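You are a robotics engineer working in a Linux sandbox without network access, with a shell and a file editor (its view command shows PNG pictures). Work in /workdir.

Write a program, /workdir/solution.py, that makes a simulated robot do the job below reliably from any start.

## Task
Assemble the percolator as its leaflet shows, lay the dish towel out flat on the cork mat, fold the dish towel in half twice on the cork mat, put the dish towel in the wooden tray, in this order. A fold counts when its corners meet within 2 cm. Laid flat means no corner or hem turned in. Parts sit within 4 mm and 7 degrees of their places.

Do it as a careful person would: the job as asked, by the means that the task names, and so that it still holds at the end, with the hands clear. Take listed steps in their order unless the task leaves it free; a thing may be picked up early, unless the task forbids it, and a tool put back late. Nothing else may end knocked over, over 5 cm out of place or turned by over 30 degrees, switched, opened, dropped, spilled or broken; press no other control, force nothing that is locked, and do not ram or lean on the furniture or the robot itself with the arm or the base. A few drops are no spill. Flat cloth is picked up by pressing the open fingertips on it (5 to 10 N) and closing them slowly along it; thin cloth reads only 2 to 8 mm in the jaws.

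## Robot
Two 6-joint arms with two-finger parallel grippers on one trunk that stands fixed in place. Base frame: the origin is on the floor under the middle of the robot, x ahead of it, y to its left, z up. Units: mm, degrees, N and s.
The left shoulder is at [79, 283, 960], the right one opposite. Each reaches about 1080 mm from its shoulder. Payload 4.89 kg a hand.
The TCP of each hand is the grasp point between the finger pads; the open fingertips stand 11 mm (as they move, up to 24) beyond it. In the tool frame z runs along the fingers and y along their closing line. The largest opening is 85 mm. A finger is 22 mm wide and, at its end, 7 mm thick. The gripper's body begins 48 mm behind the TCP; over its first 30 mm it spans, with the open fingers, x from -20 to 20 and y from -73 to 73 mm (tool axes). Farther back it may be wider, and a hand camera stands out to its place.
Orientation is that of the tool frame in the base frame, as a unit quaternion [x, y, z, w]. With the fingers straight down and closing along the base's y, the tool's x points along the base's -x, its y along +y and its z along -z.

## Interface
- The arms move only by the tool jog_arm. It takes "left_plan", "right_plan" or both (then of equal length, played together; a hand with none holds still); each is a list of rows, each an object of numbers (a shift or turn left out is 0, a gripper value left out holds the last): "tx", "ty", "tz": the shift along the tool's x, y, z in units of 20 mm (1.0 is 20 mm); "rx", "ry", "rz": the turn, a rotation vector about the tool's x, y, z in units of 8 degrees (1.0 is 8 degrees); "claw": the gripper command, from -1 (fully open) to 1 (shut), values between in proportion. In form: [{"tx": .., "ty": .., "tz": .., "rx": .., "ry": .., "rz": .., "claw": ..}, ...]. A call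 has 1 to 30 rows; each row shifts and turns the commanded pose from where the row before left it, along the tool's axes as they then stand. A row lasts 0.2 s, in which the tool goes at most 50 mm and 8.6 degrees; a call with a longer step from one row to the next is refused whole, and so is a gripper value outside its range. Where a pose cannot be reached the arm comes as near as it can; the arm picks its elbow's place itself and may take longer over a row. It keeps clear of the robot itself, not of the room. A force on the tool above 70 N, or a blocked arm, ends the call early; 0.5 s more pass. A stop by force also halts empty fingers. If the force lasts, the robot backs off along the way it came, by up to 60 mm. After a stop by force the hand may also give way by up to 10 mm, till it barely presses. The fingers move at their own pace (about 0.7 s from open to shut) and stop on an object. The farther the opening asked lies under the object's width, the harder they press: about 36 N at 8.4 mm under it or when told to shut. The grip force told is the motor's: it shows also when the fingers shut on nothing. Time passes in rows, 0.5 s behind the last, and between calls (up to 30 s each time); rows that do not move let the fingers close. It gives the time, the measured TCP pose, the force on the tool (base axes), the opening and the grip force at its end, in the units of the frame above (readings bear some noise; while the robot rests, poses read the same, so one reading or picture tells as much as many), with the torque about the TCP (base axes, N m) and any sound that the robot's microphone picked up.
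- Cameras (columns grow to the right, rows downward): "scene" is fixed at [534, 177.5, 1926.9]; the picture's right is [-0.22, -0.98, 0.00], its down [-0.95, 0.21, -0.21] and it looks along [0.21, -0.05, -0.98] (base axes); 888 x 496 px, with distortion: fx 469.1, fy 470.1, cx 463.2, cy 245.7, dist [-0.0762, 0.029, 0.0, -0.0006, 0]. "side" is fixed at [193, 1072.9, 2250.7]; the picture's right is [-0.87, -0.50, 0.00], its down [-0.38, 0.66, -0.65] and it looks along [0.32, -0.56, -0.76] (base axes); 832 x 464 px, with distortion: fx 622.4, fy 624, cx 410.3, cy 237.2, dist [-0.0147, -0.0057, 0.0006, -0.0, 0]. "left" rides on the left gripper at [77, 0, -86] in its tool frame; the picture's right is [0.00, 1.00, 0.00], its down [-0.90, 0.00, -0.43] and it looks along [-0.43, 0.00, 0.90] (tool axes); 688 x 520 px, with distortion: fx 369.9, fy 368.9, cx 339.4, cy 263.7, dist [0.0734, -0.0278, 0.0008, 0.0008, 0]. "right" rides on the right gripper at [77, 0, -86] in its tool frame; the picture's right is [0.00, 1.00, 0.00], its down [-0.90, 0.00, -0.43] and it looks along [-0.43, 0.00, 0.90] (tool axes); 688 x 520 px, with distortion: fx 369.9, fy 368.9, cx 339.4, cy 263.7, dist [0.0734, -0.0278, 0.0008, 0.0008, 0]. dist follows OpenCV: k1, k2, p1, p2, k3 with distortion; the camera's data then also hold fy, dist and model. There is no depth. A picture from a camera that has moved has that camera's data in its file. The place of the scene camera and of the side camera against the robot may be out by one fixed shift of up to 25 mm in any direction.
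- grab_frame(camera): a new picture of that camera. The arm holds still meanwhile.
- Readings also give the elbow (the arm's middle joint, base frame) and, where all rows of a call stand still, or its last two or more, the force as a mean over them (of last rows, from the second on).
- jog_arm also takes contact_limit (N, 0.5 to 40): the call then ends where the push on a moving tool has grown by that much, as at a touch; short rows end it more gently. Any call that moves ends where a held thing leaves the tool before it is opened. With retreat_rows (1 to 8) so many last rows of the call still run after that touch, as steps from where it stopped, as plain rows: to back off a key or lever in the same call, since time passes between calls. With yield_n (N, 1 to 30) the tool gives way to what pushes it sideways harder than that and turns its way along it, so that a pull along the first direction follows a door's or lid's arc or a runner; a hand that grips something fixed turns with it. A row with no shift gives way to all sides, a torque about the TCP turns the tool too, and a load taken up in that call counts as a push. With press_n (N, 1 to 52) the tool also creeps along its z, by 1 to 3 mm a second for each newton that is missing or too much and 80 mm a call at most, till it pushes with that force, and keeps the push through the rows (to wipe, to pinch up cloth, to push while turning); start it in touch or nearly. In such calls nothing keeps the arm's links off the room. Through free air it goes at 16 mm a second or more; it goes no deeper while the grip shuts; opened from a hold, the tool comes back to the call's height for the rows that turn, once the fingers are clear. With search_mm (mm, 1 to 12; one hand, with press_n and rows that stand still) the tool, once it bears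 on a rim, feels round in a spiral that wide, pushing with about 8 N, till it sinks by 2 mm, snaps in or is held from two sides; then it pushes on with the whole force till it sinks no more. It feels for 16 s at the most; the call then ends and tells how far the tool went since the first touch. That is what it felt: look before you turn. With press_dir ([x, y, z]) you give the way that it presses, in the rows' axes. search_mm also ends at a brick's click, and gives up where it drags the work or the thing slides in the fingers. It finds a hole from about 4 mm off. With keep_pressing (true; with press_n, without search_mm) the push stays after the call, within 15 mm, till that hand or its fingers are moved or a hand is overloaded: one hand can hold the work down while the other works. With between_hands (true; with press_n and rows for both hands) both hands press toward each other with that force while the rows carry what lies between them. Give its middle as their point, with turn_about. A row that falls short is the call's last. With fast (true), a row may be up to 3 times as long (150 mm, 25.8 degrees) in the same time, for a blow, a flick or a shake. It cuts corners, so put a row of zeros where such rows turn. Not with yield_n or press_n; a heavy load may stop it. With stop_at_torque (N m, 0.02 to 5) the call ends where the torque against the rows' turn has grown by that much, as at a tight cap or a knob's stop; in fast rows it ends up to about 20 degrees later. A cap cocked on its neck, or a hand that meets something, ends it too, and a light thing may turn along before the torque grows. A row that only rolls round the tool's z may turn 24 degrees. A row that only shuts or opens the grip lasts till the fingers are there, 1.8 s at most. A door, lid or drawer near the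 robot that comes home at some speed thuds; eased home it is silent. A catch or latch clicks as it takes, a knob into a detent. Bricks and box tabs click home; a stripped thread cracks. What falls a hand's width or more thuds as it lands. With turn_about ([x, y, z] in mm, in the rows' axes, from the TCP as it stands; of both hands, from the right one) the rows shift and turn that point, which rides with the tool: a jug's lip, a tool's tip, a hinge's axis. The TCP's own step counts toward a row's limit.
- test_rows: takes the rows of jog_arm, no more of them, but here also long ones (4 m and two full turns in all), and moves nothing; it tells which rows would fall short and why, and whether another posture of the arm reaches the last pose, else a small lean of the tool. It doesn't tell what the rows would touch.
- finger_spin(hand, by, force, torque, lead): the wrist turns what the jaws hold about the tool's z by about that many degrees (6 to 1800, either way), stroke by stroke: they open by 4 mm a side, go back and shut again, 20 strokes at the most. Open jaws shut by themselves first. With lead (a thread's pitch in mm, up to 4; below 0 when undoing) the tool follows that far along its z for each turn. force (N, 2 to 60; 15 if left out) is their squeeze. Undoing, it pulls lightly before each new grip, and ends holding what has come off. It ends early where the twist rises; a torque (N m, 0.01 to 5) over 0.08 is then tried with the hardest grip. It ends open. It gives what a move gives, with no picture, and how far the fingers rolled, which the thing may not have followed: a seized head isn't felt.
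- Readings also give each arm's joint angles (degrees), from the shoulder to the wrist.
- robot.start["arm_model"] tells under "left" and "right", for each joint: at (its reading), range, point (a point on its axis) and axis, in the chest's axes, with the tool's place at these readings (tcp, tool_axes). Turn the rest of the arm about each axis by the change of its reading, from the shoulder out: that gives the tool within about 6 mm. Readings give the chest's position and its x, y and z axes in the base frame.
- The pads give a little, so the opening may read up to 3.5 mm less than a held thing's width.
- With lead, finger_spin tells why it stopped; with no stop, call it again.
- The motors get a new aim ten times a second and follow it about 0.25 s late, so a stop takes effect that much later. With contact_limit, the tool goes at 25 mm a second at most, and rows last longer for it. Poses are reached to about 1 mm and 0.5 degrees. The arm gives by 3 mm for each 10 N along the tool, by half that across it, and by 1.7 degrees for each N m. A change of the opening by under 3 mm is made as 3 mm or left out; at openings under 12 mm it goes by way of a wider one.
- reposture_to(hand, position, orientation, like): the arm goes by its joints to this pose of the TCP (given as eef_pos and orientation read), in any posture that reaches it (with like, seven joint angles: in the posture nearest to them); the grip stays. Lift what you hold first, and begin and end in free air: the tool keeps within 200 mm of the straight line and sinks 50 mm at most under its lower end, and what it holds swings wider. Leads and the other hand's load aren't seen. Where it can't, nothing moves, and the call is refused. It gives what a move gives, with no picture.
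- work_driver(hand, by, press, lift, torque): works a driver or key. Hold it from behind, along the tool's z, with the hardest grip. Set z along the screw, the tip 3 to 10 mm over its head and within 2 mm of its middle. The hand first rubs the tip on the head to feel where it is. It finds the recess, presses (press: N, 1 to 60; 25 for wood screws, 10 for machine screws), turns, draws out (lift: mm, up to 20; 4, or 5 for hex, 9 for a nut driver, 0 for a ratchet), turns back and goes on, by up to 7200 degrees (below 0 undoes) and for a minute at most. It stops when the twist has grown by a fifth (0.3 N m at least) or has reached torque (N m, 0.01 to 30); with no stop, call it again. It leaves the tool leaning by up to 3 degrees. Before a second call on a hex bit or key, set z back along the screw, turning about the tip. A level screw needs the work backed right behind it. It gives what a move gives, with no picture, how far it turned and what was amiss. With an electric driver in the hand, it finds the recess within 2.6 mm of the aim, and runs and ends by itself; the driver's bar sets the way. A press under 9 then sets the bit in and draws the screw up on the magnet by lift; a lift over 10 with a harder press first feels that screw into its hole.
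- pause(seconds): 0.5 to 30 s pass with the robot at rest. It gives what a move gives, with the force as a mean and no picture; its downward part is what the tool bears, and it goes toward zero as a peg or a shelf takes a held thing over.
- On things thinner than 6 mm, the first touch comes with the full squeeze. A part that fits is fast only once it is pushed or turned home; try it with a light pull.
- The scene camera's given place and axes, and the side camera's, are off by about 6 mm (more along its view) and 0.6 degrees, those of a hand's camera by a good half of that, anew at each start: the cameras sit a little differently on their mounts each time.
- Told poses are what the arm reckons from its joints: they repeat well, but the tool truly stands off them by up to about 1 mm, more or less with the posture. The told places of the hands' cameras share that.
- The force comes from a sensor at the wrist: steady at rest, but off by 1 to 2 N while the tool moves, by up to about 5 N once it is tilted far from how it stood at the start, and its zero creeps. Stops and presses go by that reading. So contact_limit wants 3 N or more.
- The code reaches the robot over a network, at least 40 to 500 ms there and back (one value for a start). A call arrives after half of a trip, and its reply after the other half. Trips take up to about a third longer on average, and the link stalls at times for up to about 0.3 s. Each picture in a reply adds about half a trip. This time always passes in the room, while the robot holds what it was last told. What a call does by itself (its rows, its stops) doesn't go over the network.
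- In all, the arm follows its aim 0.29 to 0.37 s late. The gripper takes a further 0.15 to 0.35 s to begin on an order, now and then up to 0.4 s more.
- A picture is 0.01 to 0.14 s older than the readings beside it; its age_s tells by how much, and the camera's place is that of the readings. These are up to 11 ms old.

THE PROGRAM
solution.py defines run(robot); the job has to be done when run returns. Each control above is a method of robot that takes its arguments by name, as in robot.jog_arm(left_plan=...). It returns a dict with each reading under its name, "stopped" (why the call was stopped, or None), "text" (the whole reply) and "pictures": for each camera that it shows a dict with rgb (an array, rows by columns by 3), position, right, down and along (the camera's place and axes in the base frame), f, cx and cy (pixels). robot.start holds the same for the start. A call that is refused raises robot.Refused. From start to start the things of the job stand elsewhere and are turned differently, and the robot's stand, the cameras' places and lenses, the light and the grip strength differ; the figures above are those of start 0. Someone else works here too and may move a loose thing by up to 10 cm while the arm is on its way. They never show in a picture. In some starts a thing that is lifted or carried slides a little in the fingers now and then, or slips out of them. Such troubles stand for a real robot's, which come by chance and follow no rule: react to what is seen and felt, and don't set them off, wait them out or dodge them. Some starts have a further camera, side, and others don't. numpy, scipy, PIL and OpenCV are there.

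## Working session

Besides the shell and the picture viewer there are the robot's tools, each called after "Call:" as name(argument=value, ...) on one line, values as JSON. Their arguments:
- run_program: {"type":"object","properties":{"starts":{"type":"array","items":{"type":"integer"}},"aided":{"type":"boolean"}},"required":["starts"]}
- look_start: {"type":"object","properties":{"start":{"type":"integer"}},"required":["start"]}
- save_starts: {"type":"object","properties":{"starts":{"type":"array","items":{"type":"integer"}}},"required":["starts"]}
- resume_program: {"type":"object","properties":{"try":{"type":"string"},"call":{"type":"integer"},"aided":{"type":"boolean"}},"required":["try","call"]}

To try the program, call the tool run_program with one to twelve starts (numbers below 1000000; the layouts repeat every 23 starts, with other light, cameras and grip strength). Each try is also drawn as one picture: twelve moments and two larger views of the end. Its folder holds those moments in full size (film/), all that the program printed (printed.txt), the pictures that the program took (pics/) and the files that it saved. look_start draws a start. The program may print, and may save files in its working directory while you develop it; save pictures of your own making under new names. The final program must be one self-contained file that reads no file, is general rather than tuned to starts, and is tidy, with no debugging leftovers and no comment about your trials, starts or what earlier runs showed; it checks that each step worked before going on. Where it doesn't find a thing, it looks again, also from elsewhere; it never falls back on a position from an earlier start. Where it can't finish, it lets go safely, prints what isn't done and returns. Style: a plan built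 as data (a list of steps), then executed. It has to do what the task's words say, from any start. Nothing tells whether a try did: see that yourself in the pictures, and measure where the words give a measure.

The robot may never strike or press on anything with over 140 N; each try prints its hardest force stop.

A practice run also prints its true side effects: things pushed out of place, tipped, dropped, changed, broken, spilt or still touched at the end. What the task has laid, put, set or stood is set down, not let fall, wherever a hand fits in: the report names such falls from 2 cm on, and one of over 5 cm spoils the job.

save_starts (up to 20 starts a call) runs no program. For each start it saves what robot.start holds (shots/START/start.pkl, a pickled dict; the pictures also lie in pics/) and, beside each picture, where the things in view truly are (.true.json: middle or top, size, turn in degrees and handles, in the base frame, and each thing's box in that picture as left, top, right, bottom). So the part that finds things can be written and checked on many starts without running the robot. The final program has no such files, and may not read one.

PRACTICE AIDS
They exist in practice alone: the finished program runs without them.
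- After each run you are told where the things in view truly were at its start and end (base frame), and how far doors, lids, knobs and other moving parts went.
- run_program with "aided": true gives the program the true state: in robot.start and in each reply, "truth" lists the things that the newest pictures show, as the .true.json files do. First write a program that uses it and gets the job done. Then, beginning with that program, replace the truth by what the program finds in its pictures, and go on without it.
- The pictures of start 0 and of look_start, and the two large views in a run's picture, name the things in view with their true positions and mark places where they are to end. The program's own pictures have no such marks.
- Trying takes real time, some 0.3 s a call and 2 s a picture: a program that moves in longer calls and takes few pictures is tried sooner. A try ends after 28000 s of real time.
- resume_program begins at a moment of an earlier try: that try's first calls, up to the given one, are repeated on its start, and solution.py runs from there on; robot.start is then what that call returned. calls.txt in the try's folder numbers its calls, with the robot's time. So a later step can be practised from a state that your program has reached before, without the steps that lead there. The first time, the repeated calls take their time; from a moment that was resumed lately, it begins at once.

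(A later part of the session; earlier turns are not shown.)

```bash
cd /workdir && ls && cat mk.sh && wc -l p/*.py && cat p/00_head.py p/01_note.py p/10_shot.py
```

```text
dev.py
dev_run_towel.py
lg.sh
lr.sh
mk.sh
mock.py
mock2.py
mont_runs.py
montage.py
mp.py
ov.py
p
p_v17
pdev.py
pics
queue.txt
runs
shots
show_truth.py
solution.py
src
start0
sumlog.py
t_flat.py
t_part.py
t_tip.py
tools.py
v
x
#!/bin/bash
cd /workdir; cat p/*.py $1 > solution.py; python3 -m pyflakes solution.py 2>/dev/null; python3 -c "import ast;ast.parse(open('solution.py').read())"; wc -l solution.py
   69 p/00_head.py
   30 p/01_note.py
  246 p/10_shot.py
  176 p/20_towel_sight.py
   41 p/25_part_sight.py
  160 p/30_arms.py
   82 p/40_table.py
  455 p/50_towel.py
 1259 total
"""Assembles the percolator, then spreads the dish towel, folds it twice and puts it in the tray.

All lengths are in mm and all angles in degrees, in the robot's base frame.
"""
from dataclasses import dataclass
from itertools import combinations, permutations

import cv2
import numpy as np
from scipy import ndimage
from scipy.optimize import least_squares
from scipy.spatial.transform import Rotation

SIDE = {"left": 1, "right": -1}
OTHER = {"left": "right", "right": "left"}
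UP = np.array([0.0, 0.0, 1.0])


class Trouble(Exception):
    """A step did not come out as it should."""


# ---------------------------------------------------------------- geometry

def unit(v):
    v = np.asarray(v, float)
    return v / np.linalg.norm(v)


def heading(angle):
    """The level unit vector at this angle from the base's x."""
    return np.array([np.cos(np.radians(angle)), np.sin(np.radians(angle)), 0.0])


def angle_of(v):
    return float(np.degrees(np.arctan2(v[1], v[0])))


def wrap(angle, period=360):
    return (angle + period / 2) % period - period / 2


def at(point, z):
    return np.array([point[0], point[1], z], float)


def gap(a, b):
    """The distance of two points as seen from above."""
    return float(np.hypot(a[0] - b[0], a[1] - b[1]))


def turn(axis, angle):
    return Rotation.from_rotvec(unit(axis) * angle, degrees=True).as_matrix()


def down(yaw=0.0):
    """Fingers straight down; at yaw 0 they close along y and the camera is on the robot's side."""
    return turn(UP, yaw) @ np.diag([-1.0, 1.0, -1.0])


def lean(frame, toward, angle):
    """The tool frame tipped so that the wrist moves toward this bearing."""
    return turn(np.cross(UP, heading(toward)), angle) @ frame


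def ahead(yaw, tilt):
    """Fingers raised by tilt from straight down toward the bearing yaw, the camera under them."""
    return lean(down(yaw), yaw + 180, tilt)



def note(*a):
    import sys
    if 'dev' in sys.modules: print(*a)
    else:
        with np.printoptions(precision=1, suppress=True, linewidth=250), open('log.txt', 'a') as f: print(*a, file=f)


def note_state(arms):
    import time, inspect
    L = arms.state
    who = [f.function for f in inspect.stack(0)[2:5] if f.function not in ('move', 'jog')][0]
    note(' .', who, 'r%.0f' % (time.time() - note_state.t0), 't%.0f' % L['time_s'], (L['stopped'] or '')[:70],
         *[f"{h[0]}{np.round(L[h+'_eef_pos']).astype(int).tolist()} w{L[h+'_width']}".replace(', ', ',') for h in SIDE])
import time as _t
note_state.t0 = _t.time()


def note_towel(arms, tag):
    for t in arms.state.get('truth', []):
        if t['name'] == 'dish towel':
            C = np.array(t['own_corners']); far = max(np.linalg.norm(a - b) for a in C for b in C)
            note('TOWEL', tag, str(C.astype(int).tolist()).replace(', ', ','), t['lies_open'], t['top_z'], 'spread %.0f' % far)
            return C
    note('TOWEL', tag, 'no truth')

import random
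RND = random.SystemRandom()
V = {}

# ---------------------------------------------------------------- pictures

CAMERA_PLACE = np.array([77.0, 0.0, -86.0])
CAMERA_AXIS = np.array([-0.431, 0.0, 0.902])
CAMERA_FRAME = np.stack([[0.0, 1.0, 0.0], np.cross(CAMERA_AXIS, [0, 1, 0]), CAMERA_AXIS], axis=1)


def viewpoint(target, frame, distance):
    """The tool pose that has the target in the middle of the hand camera's picture."""
    return np.asarray(target, float) - frame @ (CAMERA_PLACE + distance * CAMERA_AXIS), frame


class Grid:
    """A level raster about a middle: rows run along x, columns along y."""

    def __init__(self, middle, half_x, half_y, step):
        self.step = step
        self.origin = np.array([middle[0] - half_x, middle[1] - half_y], float)
        self.shape = (int(2 * half_x / step) + 1, int(2 * half_y / step) + 1)
        self.xy = self.place(np.stack(np.indices(self.shape), axis=-1))

    def place(self, cell):
        return self.origin + np.asarray(cell, float) * self.step

    def cell(self, point):
        return (np.asarray(point, float)[..., :2] - self.origin) / self.step

    def points(self, z):
        return np.dstack([self.xy, np.full(self.shape, float(z))])

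    def read(self, layer, points):
        cells = np.moveaxis(self.cell(points), -1, 0)
        return ndimage.map_coordinates(layer.astype(np.float32), cells, order=1)

    def disc(self, radius):
        size = 2 * max(1, int(round(radius / self.step))) + 1
        return cv2.getStructuringElement(cv2.MORPH_ELLIPSE, (size, size))


class Shot:
    """A hand camera's picture; mount is that camera's measured turn (degrees) and shift (mm)."""

    def __init__(self, picture, hand, opening, mount):
        self.hand, self.mount = hand, mount
        self.rgb = np.asarray(picture["rgb"], np.float32)
        self.told_place = np.array(picture["position"], float)
        axes = np.stack([picture[name] for name in ("right", "down", "along")], axis=1)
        self.told_frame = Rotation.from_matrix(axes).as_matrix()
        self.focal = np.array([picture["f"], picture.get("fy", picture["f"])], float)
        self.middle = np.array([picture["cx"], picture["cy"]], float)
        self.distortion = np.array(picture.get("dist", np.zeros(5)), float)
        self.tool_frame = self.told_frame @ CAMERA_FRAME.T
        self.tool_place = self.told_place - self.tool_frame @ CAMERA_PLACE
        self.free = self.clear_of_fingers(opening)

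    def pose(self, mount=None):
        mount = self.mount if mount is None else mount
        frame = self.told_frame @ Rotation.from_rotvec(mount[:3], degrees=True).as_matrix()
        return self.told_place + self.told_frame @ mount[3:], frame

    def project(self, points):
        place, frame = self.pose()
        local = (np.asarray(points, float) - place) @ frame
        depth = np.maximum(local[..., 2], 1e-3)
        x, y = np.clip(local[..., 0] / depth, -1.5, 1.5), np.clip(local[..., 1] / depth, -1.5, 1.5)
        k1, k2, p1, p2, k3 = self.distortion
        r = x * x + y * y
        radial = 1 + r * (k1 + r * (k2 + r * k3))
        bent = np.stack([x * radial + 2 * p1 * x * y + p2 * (r + 2 * x * x),
                         y * radial + 2 * p2 * x * y + p1 * (r + 2 * y * y)], axis=-1)
        return self.middle + self.focal * bent

    def rays(self, pixels):
        """The base-frame directions in which these pixels (column, row) look."""
        bent = (np.asarray(pixels, float).reshape(-1, 1, 2) - self.middle) / self.focal
        flat = cv2.undistortPoints(bent, np.eye(3), self.distortion).reshape(-1, 2)
        rays = np.column_stack([flat, np.ones(len(flat))]) @ self.pose()[1].T
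        return rays / np.linalg.norm(rays, axis=1, keepdims=True)

    def clear_of_fingers(self, opening):
        """Marks the pixels that the hand's own fingers leave free."""
        free = np.ones(self.rgb.shape[:2], np.uint8)
        inner, tip = opening / 2 - 3, 28 - 13 * (opening / 85) ** 2
        for sign in (1, -1):
            for corners in ([(inner, tip), (inner + 16, tip), (inner + 23, -22), (inner, -22)],
                            [(inner, -20), (inner + 31, -20), (66, -70), (inner / 3, -70)]):
                box = np.array([[x, sign * y, z] for y, z in corners for x in (-15, 15)])
                pixels = self.project(self.tool_place + box @ self.tool_frame.T)
                cv2.fillConvexPoly(free, cv2.convexHull(pixels.astype(np.int32)), 0)
        return free

    def sample(self, points):
        """The colours at a 2D array of points, and which of them are in view."""
        pixels = self.project(points).astype(np.float32)
        colours = cv2.remap(self.rgb, pixels, None, cv2.INTER_LINEAR)
        return colours, cv2.remap(self.free, pixels, None, cv2.INTER_NEAREST) > 0


def tints(colours):
    """Log red/green and log green/blue: shade cancels out and a colour cast only shifts them."""
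    logs = np.log(colours + 6)
    return logs[..., 0] - logs[..., 1], logs[..., 1] - logs[..., 2]


def cork_tints(shot):
    """The tints of the brown surfaces in a picture, to which all colours are referred."""
    red, yellow = tints(cv2.blur(shot.rgb, (5, 5)))
    brown = (shot.free > 0) & (yellow > 0.4) & (red > 0.12) & (red < 0.7)
    if brown.sum() < 1500:
        return 0.37, 0.61
    return float(np.median(red[brown])), float(np.median(yellow[brown]))


class Layers:
    """A picture as seen from straight above, true to scale at one height."""

    def __init__(self, shot, grid, z):
        self.colours, self.seen = shot.sample(grid.points(z))
        red, yellow = tints(cv2.GaussianBlur(self.colours, (0, 0), 0.9 / grid.step))
        cork_red, cork_yellow = cork_tints(shot)
        self.red, self.yellow = red - cork_red, yellow - cork_yellow
        self.brown = self.seen & (self.yellow > -0.22) & (np.abs(self.red) < 0.28)
        self.green = self.seen & (self.red < -0.36) & (self.yellow > -0.55)
        self.grey = np.log(self.colours.mean(axis=2) + 6)


def mosaic(shots, grid, z):
    """Layers of several pictures joined: each place is taken from the steepest view of it."""
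    views = [Layers(shot, grid, z) for shot in shots]
    offs = []
    for shot, view in zip(shots, views):
        inside = cv2.erode(view.seen.astype(np.uint8), grid.disc(3)) > 0
        place = shot.pose()[0]
        offs.append(np.where(inside, np.linalg.norm(grid.xy - place[:2], axis=2) / (place[2] - z), np.inf))
    best, joined = np.argmin(offs, axis=0), views[0]
    for name in ("red", "yellow", "brown", "green", "grey"):
        setattr(joined, name, np.choose(best, [getattr(view, name) for view in views]))
    joined.seen = np.isfinite(np.min(offs, axis=0))
    for mask in (joined.brown, joined.green):
        mask &= joined.seen
    return joined


def peak(score):
    """The place of a score map's maximum, to a fraction of a cell; None if it lies on the border."""
    i, j = np.unravel_index(np.argmax(score), score.shape)
    if i in (0, score.shape[0] - 1) or j in (0, score.shape[1] - 1):
        return None
    lines = (score[i - 1:i + 2, j], score[i, j - 1:j + 2])
    return np.array([i, j]) + [0.5 * (a - c) / min(a - 2 * b + c, -1e-9) for a, b, c in lines]


# ---------------------------------------------------------------- camera calibration

def grain(shot, grid, z):
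    """The cork's grain from above, and where the picture shows cork."""
    view = Layers(shot, grid, z)
    fine, coarse = (cv2.GaussianBlur(view.grey, (0, 0), s / grid.step) for s in (max(1.0, grid.step), 6))
    return fine - coarse, cv2.erode(view.brown.astype(np.uint8), grid.disc(6)) > 0


def cork_height(first, second, middle):
    """How well the cork's grain agrees in two pictures of one camera at best, and at which height."""
    grid = Grid(middle, 300, 420, 2.0)
    best = (0.0, 0.0)
    for z in np.arange(620.0, 880.0, 5.0):
        (a, a_ok), (b, b_ok) = grain(first, grid, z), grain(second, grid, z)
        both = a_ok & b_ok
        if both.sum() > 3000:
            best = max(best, (float(np.corrcoef(a[both], b[both])[0, 1]), z))
    return best


def match_grain(shots, grid, z, reach):
    """Places on the cork that two pictures share, as (picture, picture, ray, ray) in camera axes."""
    half, search = int(20 / grid.step), int(reach / grid.step)
    views = [grain(shot, grid, z) for shot in shots]
    whole = [cv2.erode(ok.astype(np.uint8), np.ones((2 * half + 1,) * 2, np.uint8)) > 0 for _, ok in views]
    matches = []
    for a, b in combinations(range(len(shots)), 2):
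        found = []
        for i in range(half + search, grid.shape[0] - half - search, 2 * half):
            for j in range(half + search, grid.shape[1] - half - search, 2 * half):
                if whole[a][i, j] and whole[b][i, j]:
                    patch = views[a][0][i - half:i + half + 1, j - half:j + half + 1]
                    wide = half + search
                    area = views[b][0][i - wide:i + wide + 1, j - wide:j + wide + 1]
                    score = cv2.matchTemplate(area, patch, cv2.TM_CCOEFF_NORMED)
                    place = peak(score)
                    if place is not None and score.max() > 0.65:
                        found.append([grid.place([i, j]), grid.place(np.add([i, j], place - search))])
        if len(found) >= 4:
            ends = np.concatenate([found, np.full((len(found), 2, 1), z)], axis=2)
            rays = [(ends[:, k] - shots[n].pose()[0]) @ shots[n].pose()[1] for k, n in enumerate((a, b))]
            matches.append((shots[a], shots[b], *rays))
    return matches


def calibrate(shots, mounts, middle, z):
    """Fits both hand cameras' mounts (in place) and the mat's height to the cork's grain."""
    grid = Grid(middle, 230, 310, 0.8)

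    def on_cork(shot, rays, values):
        place, frame = shot.pose(values[:6] if shot.hand == "left" else values[6:12])
        rays = rays @ frame.T
        return place[:2] + rays[:, :2] * (values[12] - place[2]) / rays[:, 2:]

    def misfit(values, matches):
        apart = [(on_cork(a, rays_a, values) - on_cork(b, rays_b, values)).ravel()
                 for a, b, rays_a, rays_b in matches]
        return np.concatenate(apart + [values[:12] / np.tile([0.5] * 3 + [4.0] * 3, 2)])

    for reach in (16, 4):
        matches = match_grain(shots, grid, z, reach)
        if sum(len(match[2]) for match in matches) < 40:
            raise Trouble("the hand cameras could not be calibrated on the cork")
        start = np.concatenate([mounts["left"], mounts["right"], [z]])
        fit = least_squares(misfit, start, args=(matches,), loss="soft_l1", f_scale=0.7)
        mounts["left"][:], mounts["right"][:], z = fit.x[:6], fit.x[6:12], float(fit.x[12])
        note("calibrate", fit.x.round(2), len(fit.fun) // 2, np.percentile(np.abs(fit.fun), [50, 90]).round(2))
    return z


# ---------------------------------------------------------------- mat and tray

def find_rectangle(view, grid, size, inside, outside):
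    """The middle and bearing at which a rectangle has 'inside' within its edges and 'outside' round them."""
    evidence = (inside.astype(np.float32) - outside.astype(np.float32))
    reach = int((np.hypot(*size) / 2 + 16) / grid.step)
    padded = cv2.copyMakeBorder(evidence, reach, reach, reach, reach, cv2.BORDER_CONSTANT, value=0)
    offsets = (np.stack(np.indices((2 * reach + 1,) * 2), axis=-1) - reach) * grid.step

    def best_at(angle):
        beyond = np.maximum(np.abs(offsets @ heading(angle)[:2]) - size[0] / 2,
                            np.abs(offsets @ heading(angle + 90)[:2]) - size[1] / 2)
        template = np.clip(-beyond / grid.step, -1, 1) * (np.abs(beyond) < 12)
        score = cv2.matchTemplate(padded, template.astype(np.float32), cv2.TM_CCORR)
        place = peak(score)
        if place is None:
            return 0.0, None, angle
        return score.max() / np.abs(template).sum(), grid.place(place), angle

    coarse = max((best_at(angle) for angle in np.arange(-45, 46, 3.0)), key=lambda found: found[0])
    return max((best_at(coarse[2] + more) for more in np.arange(-2, 2.1, 0.5)), key=lambda found: found[0])
```

```bash
cd /workdir && cat p/20_towel_sight.py p/25_part_sight.py
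```

```text
@dataclass
class Rectangle:
    """Something oblong that lies level; length is measured along the bearing."""
    middle: np.ndarray
    bearing: float
    length: float
    width: float

    def beyond(self, points):
        """How far points lie outside the edges (negative inside)."""
        offsets = np.asarray(points, float)[..., :2] - self.middle[:2]
        return np.maximum(np.abs(offsets @ heading(self.bearing)[:2]) - self.length / 2,
                          np.abs(offsets @ heading(self.bearing + 90)[:2]) - self.width / 2)

    def corners(self):
        along, across = heading(self.bearing)[:2] * self.length / 2, heading(self.bearing + 90)[:2] * self.width / 2
        return self.middle[:2] + np.array([along + across, across - along, -along - across, along - across])


# ---------------------------------------------------------------- seeing the towel

TOWEL_LENGTH, TOWEL_WIDTH = 414.0, 293.0


def largest_patch(mask):
    count, labels, stats, _ = cv2.connectedComponentsWithStats(mask.astype(np.uint8))
    if count < 2:
        return np.zeros(mask.shape, bool)
    return labels == 1 + np.argmax(stats[1:, cv2.CC_STAT_AREA])


def border(mask):
    """The outer border of a mask's one patch, as (row, column) pairs."""
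    lines, _ = cv2.findContours(mask.astype(np.uint8), cv2.RETR_EXTERNAL, cv2.CHAIN_APPROX_NONE)
    return max(lines, key=len)[:, 0, ::-1]


@dataclass
class Tip:
    """A jutting corner of the outline: its place, the bearing that halves it and its angle."""
    place: np.ndarray
    inward: float
    angle: float


@dataclass
class Hem:
    """A long hem that lies uncovered: its tips, the way out of the cloth and how clean it looks."""
    tips: tuple
    outward: np.ndarray
    merit: float


class LyingTowel:
    """The towel as the hand cameras see it from above."""

    def __init__(self, shots, middle, z, half=(290, 400)):
        self.grid = grid = Grid(middle, *half, 1.0)
        view = mosaic(shots, grid, z)
        red = cv2.morphologyEx((view.seen & (view.red > 0.4)).astype(np.uint8), cv2.MORPH_OPEN, grid.disc(1))
        cloth = view.seen & (view.red > -0.3) & ((view.yellow < -0.2) | (view.red > 0.45))
        cloth &= cv2.dilate(red, grid.disc(13)) > 0
        cloth = cv2.morphologyEx(cloth.astype(np.uint8), cv2.MORPH_OPEN, grid.disc(1))
        self.mask = ndimage.binary_fill_holes(largest_patch(cloth))
        self.area = float(self.mask.sum())
        if self.area < 4000:
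            raise Trouble("the towel is not in view")
        self.outline = grid.place(border(self.mask))
        self.middle = grid.xy[self.mask].mean(axis=0)
        self.depth = ndimage.distance_transform_edt(self.mask)
        self.whole = bool(view.seen[cv2.dilate(self.mask.astype(np.uint8), grid.disc(4)) > 0].all())
        slope = sum(part * ndimage.gaussian_filter(view.red, 1.5, order=order)
                    for part, order in ((1, (1, 0)), (1j, (0, 1))))
        strength = np.abs(slope) ** 2 * (self.depth > 5)
        weave = strength * np.exp(4j * np.angle(slope))
        self.weave = np.angle(ndimage.gaussian_filter(weave, 12))

    def depth_at(self, points):
        """How far inside the outline these points lie (0 outside)."""
        return self.grid.read(self.depth, points)

    def tips(self):
        line, count = self.outline, len(self.outline)
        back, ahead_of = (np.roll(line, shift, axis=0) - line for shift in (28, -28))
        back, ahead_of = (np.arctan2(v[:, 1], v[:, 0]) for v in (back, ahead_of))
        opening = np.abs(wrap(np.degrees(ahead_of - back)))
        halving = np.degrees(np.angle(np.exp(1j * back) + np.exp(1j * ahead_of)))
        sharpest = ndimage.minimum_filter1d(opening + 1e-6 * np.arange(count), 41, mode="wrap")
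        found = np.nonzero((opening + 1e-6 * np.arange(count) == sharpest) & (opening < 140))[0]
        return [Tip(line[k], halving[k], opening[k]) for k in found
                if self.depth_at([line[k] + 10 * heading(halving[k])[:2]])[0] > 0.5]

    def hems(self):
        """Long hems, the cleanest first: between two corners, with the stripes running along them."""
        found = []
        for tips in permutations(self.tips(), 2):
            a, b = (tip.place for tip in tips)
            length = gap(a, b)
            if not TOWEL_LENGTH - 70 < length < TOWEL_LENGTH + 18:
                continue
            bearing = angle_of(b - a)
            outward = heading(bearing + 90)[:2]
            line = a + np.linspace(0.12, 0.88, 20)[:, None] * (b - a)

            def along_stripes(points):
                fit = self.grid.read(np.cos(self.weave - 4 * np.radians(bearing)), points)
                return float(np.mean(np.maximum(fit, 0) ** 2 * (self.depth_at(points) > 0)))

            merit = along_stripes(line - 25 * outward) - 0.7 * along_stripes(line + 22 * outward)
            merit -= max(0, TOWEL_LENGTH - 15 - length) / 200
            merit -= sum(max(0, abs(tip.angle - 90) - 12) for tip in tips) / 300
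            found.append(Hem(tips, outward, merit))
        return sorted(found, key=lambda hem: -hem.merit)

    def rectangle(self):
        """The rectangle that fits the outline best, its bearing along the longer sides."""
        middle, size, bearing = cv2.minAreaRect(self.outline.astype(np.float32))
        fit = least_squares(lambda v: Rectangle(v[:2], *v[2:]).beyond(self.outline), [*middle, bearing, *size],
                            loss="soft_l1", f_scale=2)
        bearing, length, width = fit.x[2:] + [0, 1, 1]
        if length < width:
            bearing, length, width = bearing + 90, width, length
        return Rectangle(fit.x[:2], wrap(bearing, 180), length, width)

    def corners(self):
        """Where neighbouring sides meet, each side taken as straight over its last 100 mm."""
        box, found = self.rectangle().corners(), []
        for k, corner in enumerate(box):
            ways = [unit(box[(k + step) % 4] - corner) for step in (1, -1)]
            local = (self.outline - corner) @ np.transpose(ways)
            offsets = []
            for along, across in (local.T, local.T[::-1]):
                side = (along > 12) & (along < 100) & (across < np.minimum(along, 40))
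                offsets.append(np.polyfit(along[side], across[side], 1)[1] if side.sum() > 20 else 0.0)
            found.append(corner + offsets[0] * ways[1] + offsets[1] * ways[0])
        return found

    def flaw(self, shape):
        """How far the outline strays from a rectangle, at its worst side or corner."""
        missing = max(np.linalg.norm(self.outline - corner, axis=1).min() for corner in shape.corners())
        return float(max(missing, np.abs(shape.beyond(self.outline)).max()))


def hanging_tip(shot, near):
    """The ray to the lowest point of the towel, which hangs about the upright line through 'near'."""
    red, yellow = tints(cv2.GaussianBlur(shot.rgb, (0, 0), 1.0))
    pale = (shot.free > 0) & (shot.rgb.min(axis=2) > 70) & (np.abs(red - yellow) < 0.2)
    cast_red, cast_yellow = (np.median(t[pale]) if pale.sum() > 2000 else 0.1 for t in (red, yellow))
    red, yellow = red - cast_red, yellow - cast_yellow
    green = cv2.GaussianBlur(shot.rgb[..., 1], (0, 0), 0.7)
    sliver = green < 0.8 * cv2.morphologyEx(green, cv2.MORPH_CLOSE, np.ones((1, 45)))
    sure = largest_patch(cv2.morphologyEx(((shot.free > 0) & (red > 0.3) & (red - yellow > 0.4)).astype(np.uint8),
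                                          cv2.MORPH_CLOSE, np.ones((15, 15))))
    cloth = ((red > 0.17) & (red - yellow > 0.15)) | (sliver & (red > 0.02) & (red - yellow > -0.06))
    cloth &= ndimage.distance_transform_edt(~sure) < 120
    cloth = cv2.morphologyEx(((cloth | sure) & (shot.free > 0)).astype(np.uint8), cv2.MORPH_CLOSE, np.ones((5, 5)))
    cloth = largest_patch(cloth)
    if cloth.sum() < 400:
        return None
    pixels = border(cloth)[:, ::-1]
    place, rays = shot.pose()[0], shot.rays(pixels)
    toward = at(np.asarray(near) - place, 0)
    heights = rays[:, 2] / np.maximum(rays @ unit(toward), 0.1)
    lowest = int(np.argmin(heights))
    column, row = pixels[lowest]
    cut_off = cv2.erode(shot.free, np.ones((9, 9)), borderValue=0)[row, column] == 0
    return None if cut_off else (place, rays[lowest])


def meeting_point(rays):
    """The point nearest to several rays, and its largest distance from one of them."""
    across = [np.eye(3) - np.outer(way, way) for _, way in rays]
    point = np.linalg.solve(sum(across), sum(m @ place for m, (place, _) in zip(across, rays)))
    return point, max(np.linalg.norm(m @ (point - place)) for m, (place, _) in zip(across, rays))


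# ---------------------------------------------------------------- seeing the percolator's parts

def edge_field(shot, grid, z):
    """The edges seen from above, as strength (0 to 1) times exp(2i * direction), and what is in view."""
    colours, seen = shot.sample(grid.points(z))
    pixel = max(grid.step, (shot.pose()[0][2] - z) / shot.focal[0]) / grid.step
    logs = np.log(colours + 12)
    slopes = sum(part * pixel * ndimage.gaussian_filter(logs, (0.8 * pixel, 0.8 * pixel, 0), order=order)
                 for part, order in ((1, (1, 0, 0)), (1j, (0, 1, 0))))
    field = (slopes ** 2).sum(axis=2)
    strength = np.sqrt(np.abs(field)) + 1e-6
    seen = cv2.erode(seen.astype(np.uint8), grid.disc(2 * pixel * grid.step))
    return seen * field / (strength * (strength + 0.06)), seen.astype(np.float32)


def circle_scores(field, seen, step, radius):
    """For each place as a circle's middle: the edges along that circle, and the share of it in view."""
    reach = int(radius / step) + 2
    offsets = np.subtract(*np.meshgrid(np.arange(-reach, reach + 1), -1j * np.arange(-reach, reach + 1), indexing="ij"))
    ring = np.maximum(0, 1 - np.abs(np.abs(offsets) - radius / step))
    ring /= ring.sum()
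    facing_out = ring * np.exp(2j * np.angle(offsets))

    def summed(layer, weights):
        return cv2.filter2D(layer.astype(np.float32), -1, weights.astype(np.float32), borderType=cv2.BORDER_CONSTANT)

    return summed(field.real, facing_out.real) + summed(field.imag, facing_out.imag), summed(seen, ring)


def find_circles(shots, circles, base_z, middle, reach, step):
    """How well a stack of level circles (radius, height) fits within reach of a middle, and where."""
    margin = max(radius for radius, _ in circles) + 4
    grid = Grid(middle, reach + margin, reach + margin, step)
    edges, share = sum(np.array(circle_scores(*edge_field(shot, grid, base_z + height), step, radius))
                       for shot in shots for radius, height in circles)
    score = edges / np.maximum(share, 0.4 * len(shots) * len(circles))
    score[np.abs(grid.xy - middle[:2]).max(axis=2) > reach + margin / 2] = 0
    place = peak(score)
    return (0.0, middle) if place is None else (float(score.max()), grid.place(place))
```

```bash
cd /workdir && cat p/30_arms.py p/40_table.py
```

```text
# ---------------------------------------------------------------- the arms

SHOULDER = {hand: np.array([60.0, 420.0 * side, 960.0]) for hand, side in SIDE.items()}
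FINGERTIP = 23.0
FULL_OPENING = 85.0
UPPER_ARM, FOREARM, LONGEST_STRETCH, SHARPEST_BEND = 425.0, 392.0, 804.0, 269.0


def arm_plane(hand, place, frame):
    """For a tool pose: the bearing of the arm's plane, the arm's stretch in it and the wrist's bend."""
    wrist = place - 242 * frame[:, 2] - SHOULDER[hand]
    bearing = angle_of(wrist) + SIDE[hand] * np.degrees(np.arcsin(min(1.0, 133.5 / np.hypot(*wrist[:2]))))
    onward = unit(np.cross(frame[:, 2], heading(bearing + 90)))
    forearm_end = wrist - 100 * onward
    out, up = forearm_end @ heading(bearing), forearm_end[2]
    stretch = np.hypot(out, up)
    elbow = np.arccos(np.clip((stretch ** 2 + FOREARM ** 2 - UPPER_ARM ** 2) / (2 * stretch * FOREARM), -1, 1))
    return bearing, stretch, np.degrees(np.arctan2(out, up) + elbow + np.arctan2(onward[2], onward @ heading(bearing)))


def within_reach(hand, place, frame):
    """The frame, tipped toward the shoulder as little as the arm's length asks."""
    toward = angle_of(SHOULDER[hand] - place + 242 * frame[:, 2])
    for angle in range(46):
        tipped = lean(frame, toward, angle)
        if arm_plane(hand, place, tipped)[1] <= LONGEST_STRETCH:
            return tipped
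    raise Trouble(f"the {hand} hand cannot reach {np.round(place)}")


def by_fingertips(point, frame, opening=0.0):
    """The tool pose that has the fingertips at this point; they draw back as they open."""
    return point - (FINGERTIP - 12 * (opening / FULL_OPENING) ** 3) * frame[:, 2], frame


def pose_values(hand, place, frame):
    """A pose as place, lean and yaw, the yaw counted so that the wrist never rolls through its stop."""
    axis = np.cross(frame[:, 2], UP)
    swing = axis * np.arctan2(np.linalg.norm(axis), -frame[2, 2]) / max(np.linalg.norm(axis), 1e-9)
    yaw = angle_of(-Rotation.from_rotvec(-swing).apply(frame[:, 0]))
    bearing = arm_plane(hand, place, frame)[0]
    return [*place, *swing, bearing + wrap(yaw - bearing)]


def poses_along(keys, marks):
    """The places and turns at these fractional indices into a list of pose values."""
    values = np.stack([np.interp(marks, np.arange(len(keys)), column) for column in np.transpose(keys)], axis=1)
    yaws = Rotation.from_rotvec(np.outer(np.radians(values[:, 6]), UP))
    return values[:, :3], Rotation.from_rotvec(values[:, 3:6]) * yaws * Rotation.from_matrix(down())


def steps_along(keys, marks):
    """The shifts and turns from each mark to the next, in the tool's axes."""
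    places, turns = poses_along(keys, marks)
    back = turns[:-1].inv()
    return back.apply(np.diff(places, axis=0)), (back * turns[1:]).as_rotvec(degrees=True)


def claw(opening):
    return float(np.clip(1 - 2 * opening / FULL_OPENING, -1, 1))


class Arms:
    """Both arms, moved by poses in the base frame."""

    def __init__(self, robot):
        self.robot, self.state = robot, robot.start
        self.mounts = {hand: np.zeros(6) for hand in SIDE}

    def place(self, hand):
        return np.array(self.state[hand + "_eef_pos"], float)

    def frame(self, hand):
        return Rotation.from_quat(self.state[hand + "_orientation"]).as_matrix()

    def opening(self, hand):
        return float(self.state[hand + "_width"])

    def shifted(self, hand, shift):
        return self.place(hand) + shift, self.frame(hand)

    def look(self, hand):
        picture = self.robot.grab_frame(camera=hand)["pictures"][hand]
        return Shot(picture, hand, self.opening(hand), self.mounts[hand])

    def jog(self, rows, **options):
        """Plays rows for one hand or both; tells whether the robot cut the call short."""
        try:
            self.state = self.robot.jog_arm(**{hand + "_plan": plan for hand, plan in rows.items()}, **options)
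        except self.robot.Refused as refusal:
            raise Trouble(f"a move was refused ({refusal})")
        note_state(self)
        return bool(self.state["stopped"])

    def move(self, ways, pace=45.0, ramp=1, rest=0, opening=None, contact=None, press=None, tries=4):
        """Takes each hand through its pose or list of poses, at pace mm a row.

        ramp rows ease the start and the end, and rest rows let things settle. With contact (N)
        the move ends at a touch, and the result tells whether it did. With press (N) the
        fingertips bear on what is under them all the way.
        """
        ways = {hand: way if isinstance(way, list) else [way] for hand, way in ways.items()}
        keys = {}
        for hand, way in ways.items():
            poses = [(place, within_reach(hand, place, frame)) for place, frame in way]
            keys[hand] = [pose_values(hand, *pose) for pose in [self.shifted(hand, 0)] + poses]
        legs = len(next(iter(keys.values()))) - 1
        fine = np.linspace(0, legs, 20 * legs + 1)
        costs = [np.linalg.norm(part, axis=1) / limit for values in keys.values()
                 for part, limit in zip(steps_along(values, fine), (pace, 8.2))]
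        spent = np.concatenate([[0], np.cumsum(np.max(costs, axis=0) + 1e-6)])
        speeds = np.convolve(np.ones(int(np.ceil(spent[-1]))), np.ones(ramp))
        marks = np.interp(np.concatenate([[0], np.cumsum(speeds)]) / speeds.sum() * spent[-1], spent, fine)
        rows = {}
        for hand, values in keys.items():
            shifts, turns = steps_along(values, marks)
            numbers = np.vstack([np.zeros((3 if press else 0, 6)), np.hstack([shifts / 20, turns / 8]), np.zeros((rest, 6))])
            rows[hand] = [dict(zip(("tx", "ty", "tz", "rx", "ry", "rz"), row)) for row in numbers.tolist()]
            if opening is not None:
                rows[hand][0]["claw"] = claw(opening)
        options = {name: value for name, value in (("contact_limit", contact), ("press_n", press)) if value}
        for first in range(0, len(numbers), 30):
            if self.jog({hand: plan[first:first + 30] for hand, plan in rows.items()}, **options):
                if contact is not None:
                    return True
                if "left the tool" not in self.state["stopped"] or tries == 1:
                    raise Trouble(f"a move was stopped ({self.state['stopped']})")
                places = {hand: poses_along(values, fine)[0] for hand, values in keys.items()}
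                off = sum(np.linalg.norm(places[hand] - self.place(hand), axis=1) for hand in keys)
                leg = min(int(fine[np.argmin(off)]), legs - 1)
                rest_of_ways = {hand: way[leg:] for hand, way in ways.items()}
                return self.move(rest_of_ways, pace, ramp, rest, opening, None, press, tries - 1)
        for hand, values in keys.items():
            if np.linalg.norm(self.place(hand) - values[-1][:3]) > 25:
                raise Trouble(f"the {hand} hand fell short of {np.round(values[-1][:3])}")
        return False

    def grip(self, hands, opening):
        self.jog({hand: [{"claw": claw(opening)}] for hand in hands})

    def pinch(self, hands, force=8):
        """Presses the open fingertips on cloth and shuts them slowly along it."""
        for _ in range(4):
            opening = max(13.0, *(self.opening(hand) for hand in hands))
            stages = [*np.linspace(opening, 13, int(opening / 6))[1:], 0, 0, 0, 0]
            rows = [{"tx": 0.0}] + [{"claw": claw(stage), "tx": 0.002 * (-1) ** k} for k, stage in enumerate(stages)]
            if not self.jog({hand: rows for hand in hands}, press_n=force):
                return

    def smooth_open(self, ways, opening, force=4):
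        """Opens the fingers slowly on the cloth, each hand drifting along its way by half that opening."""
        stages = np.linspace(13, opening, int(opening / 6))
        rows = {}
        for hand, way in ways.items():
            shifts = np.outer(np.diff(stages, prepend=2) / 2 / 20, way @ self.frame(hand))
            rows[hand] = [{"claw": claw(stage), **dict(zip(("tx", "ty", "tz"), shift))}
                          for stage, shift in zip(stages, shifts.tolist())] + [{"tx": 0.0}]
        self.jog(rows, **({"press_n": force} if force else {}))


# ---------------------------------------------------------------- the table

MAT_SIZE, MAT_THICKNESS = (400.0, 560.0), 4.0
TRAY_SIZE, TRAY_RIM, TRAY_FLOOR = (285.0, 225.0), 35.0, 6.0
REACH_MIDDLE = np.array([790.0, 0.0])
LOOK_HEIGHT = 1090.0


def facing(hand, yaw=0.0):
    """Fingers down and closing toward the bearing yaw, the camera on the hand's own side."""
    return down(yaw - 90 * SIDE[hand])


class Table:
    """The work top: its height and the cork mat, measured with the hand cameras."""

    def __init__(self, arms):
        self.arms = arms
        self.mat = self.mat_z = self.front = None

    def overview(self, middle, height=LOOK_HEIGHT):
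        """Two pictures from above, one from each side of a middle."""
        self.arms.move({hand: (np.array([middle[0] - 20, middle[1] + 128 * side, height]), facing(hand))
                        for hand, side in SIDE.items()}, rest=2, opening=FULL_OPENING)
        return [self.arms.look(hand) for hand in SIDE]

    def find_mat(self, shots, middle):
        grid = Grid(middle, 330, 480, 2.0)
        view = mosaic(shots, grid, self.mat_z)
        score, middle, bearing = find_rectangle(view, grid, MAT_SIZE, view.brown, view.green)
        note("mat", round(score, 2), middle, bearing, self.mat_z)
        if score < 0.3:
            raise Trouble("the cork mat is not in view")
        self.mat = Rectangle(middle, bearing, *MAT_SIZE)

    def find_front(self, shots):
        """The table's front edge: where its top ends between the mat and the robot."""
        grid = Grid(self.mat.middle - (MAT_SIZE[0] / 2 + 40, 0), 60, 200, 1.0)
        view = mosaic(shots, grid, self.mat_z - MAT_THICKNESS)
        rise = np.diff(view.green.mean(axis=1))
        row = int(np.argmax(ndimage.uniform_filter1d(rise, 5)))
        if rise[max(row - 4, 0):row + 5].sum() < 0.4:
            raise Trouble("the table's front edge is not in view")
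        self.front = grid.place([row + 0.5, 0])[0]
        note("front", self.front)

    def survey(self, attempt):
        """Finds the mat, then calibrates both hand cameras and the mat's height on its grain."""
        middle = REACH_MIDDLE + (0, (0, 120, -120)[attempt % 3])
        shots = self.overview(middle - (40, 0)) + self.overview(middle + (40, 0))
        agreement, self.mat_z = max(cork_height(*shots[k::2], middle) for k in (0, 1))
        note("cork", self.mat_z, agreement)
        if agreement < 0.3:
            raise Trouble("no cork is in view")
        self.find_mat(shots, middle)
        for yaw, tilt, distance in ((-55, 0, 270), (0, 22, 270), (0, -15, 330), (55, 0, 270)):
            self.arms.move({hand: viewpoint(at(self.mat.middle + (-60, 190 * side), self.mat_z),
                                            ahead(yaw * side, tilt), distance) for hand, side in SIDE.items()}, rest=2)
            shots += [self.arms.look(hand) for hand in SIDE]
        self.mat_z = calibrate(shots, self.arms.mounts, self.mat.middle, self.mat_z)
        self.find_mat(shots, self.mat.middle)
        self.find_front(shots)

    def find_tray(self):
        """The tray beside the mat, seen from straight above it."""
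        rim = self.mat_z - MAT_THICKNESS + TRAY_RIM
        middle = self.mat.middle - (20, (MAT_SIZE[1] + TRAY_SIZE[1]) / 2 + 30)
        for shift in ((0, 0), (-60, -80), (60, -80), (0, 0)):
            target = at(middle + shift, rim)
            self.arms.move({"right": viewpoint(target + (25, 0, 0), ahead(0, 18), 380)}, rest=2, opening=FULL_OPENING)
            grid = Grid(target, 260, 260, 2.0)
            view = Layers(self.arms.look("right"), grid, rim)
            wood = view.seen & ~view.green & (view.yellow > -0.3) & (self.mat.beyond(grid.xy) > 8)
            score, found, bearing = find_rectangle(view, grid, TRAY_SIZE, wood, view.seen & ~wood)
            note("tray", round(score, 2), found, bearing)
            if score > 0.5 and gap(found, target) < 50:
                return Rectangle(found, bearing, *TRAY_SIZE)
            if score > 0.3:
                middle = found - shift
        raise Trouble("the wooden tray was not found")
```

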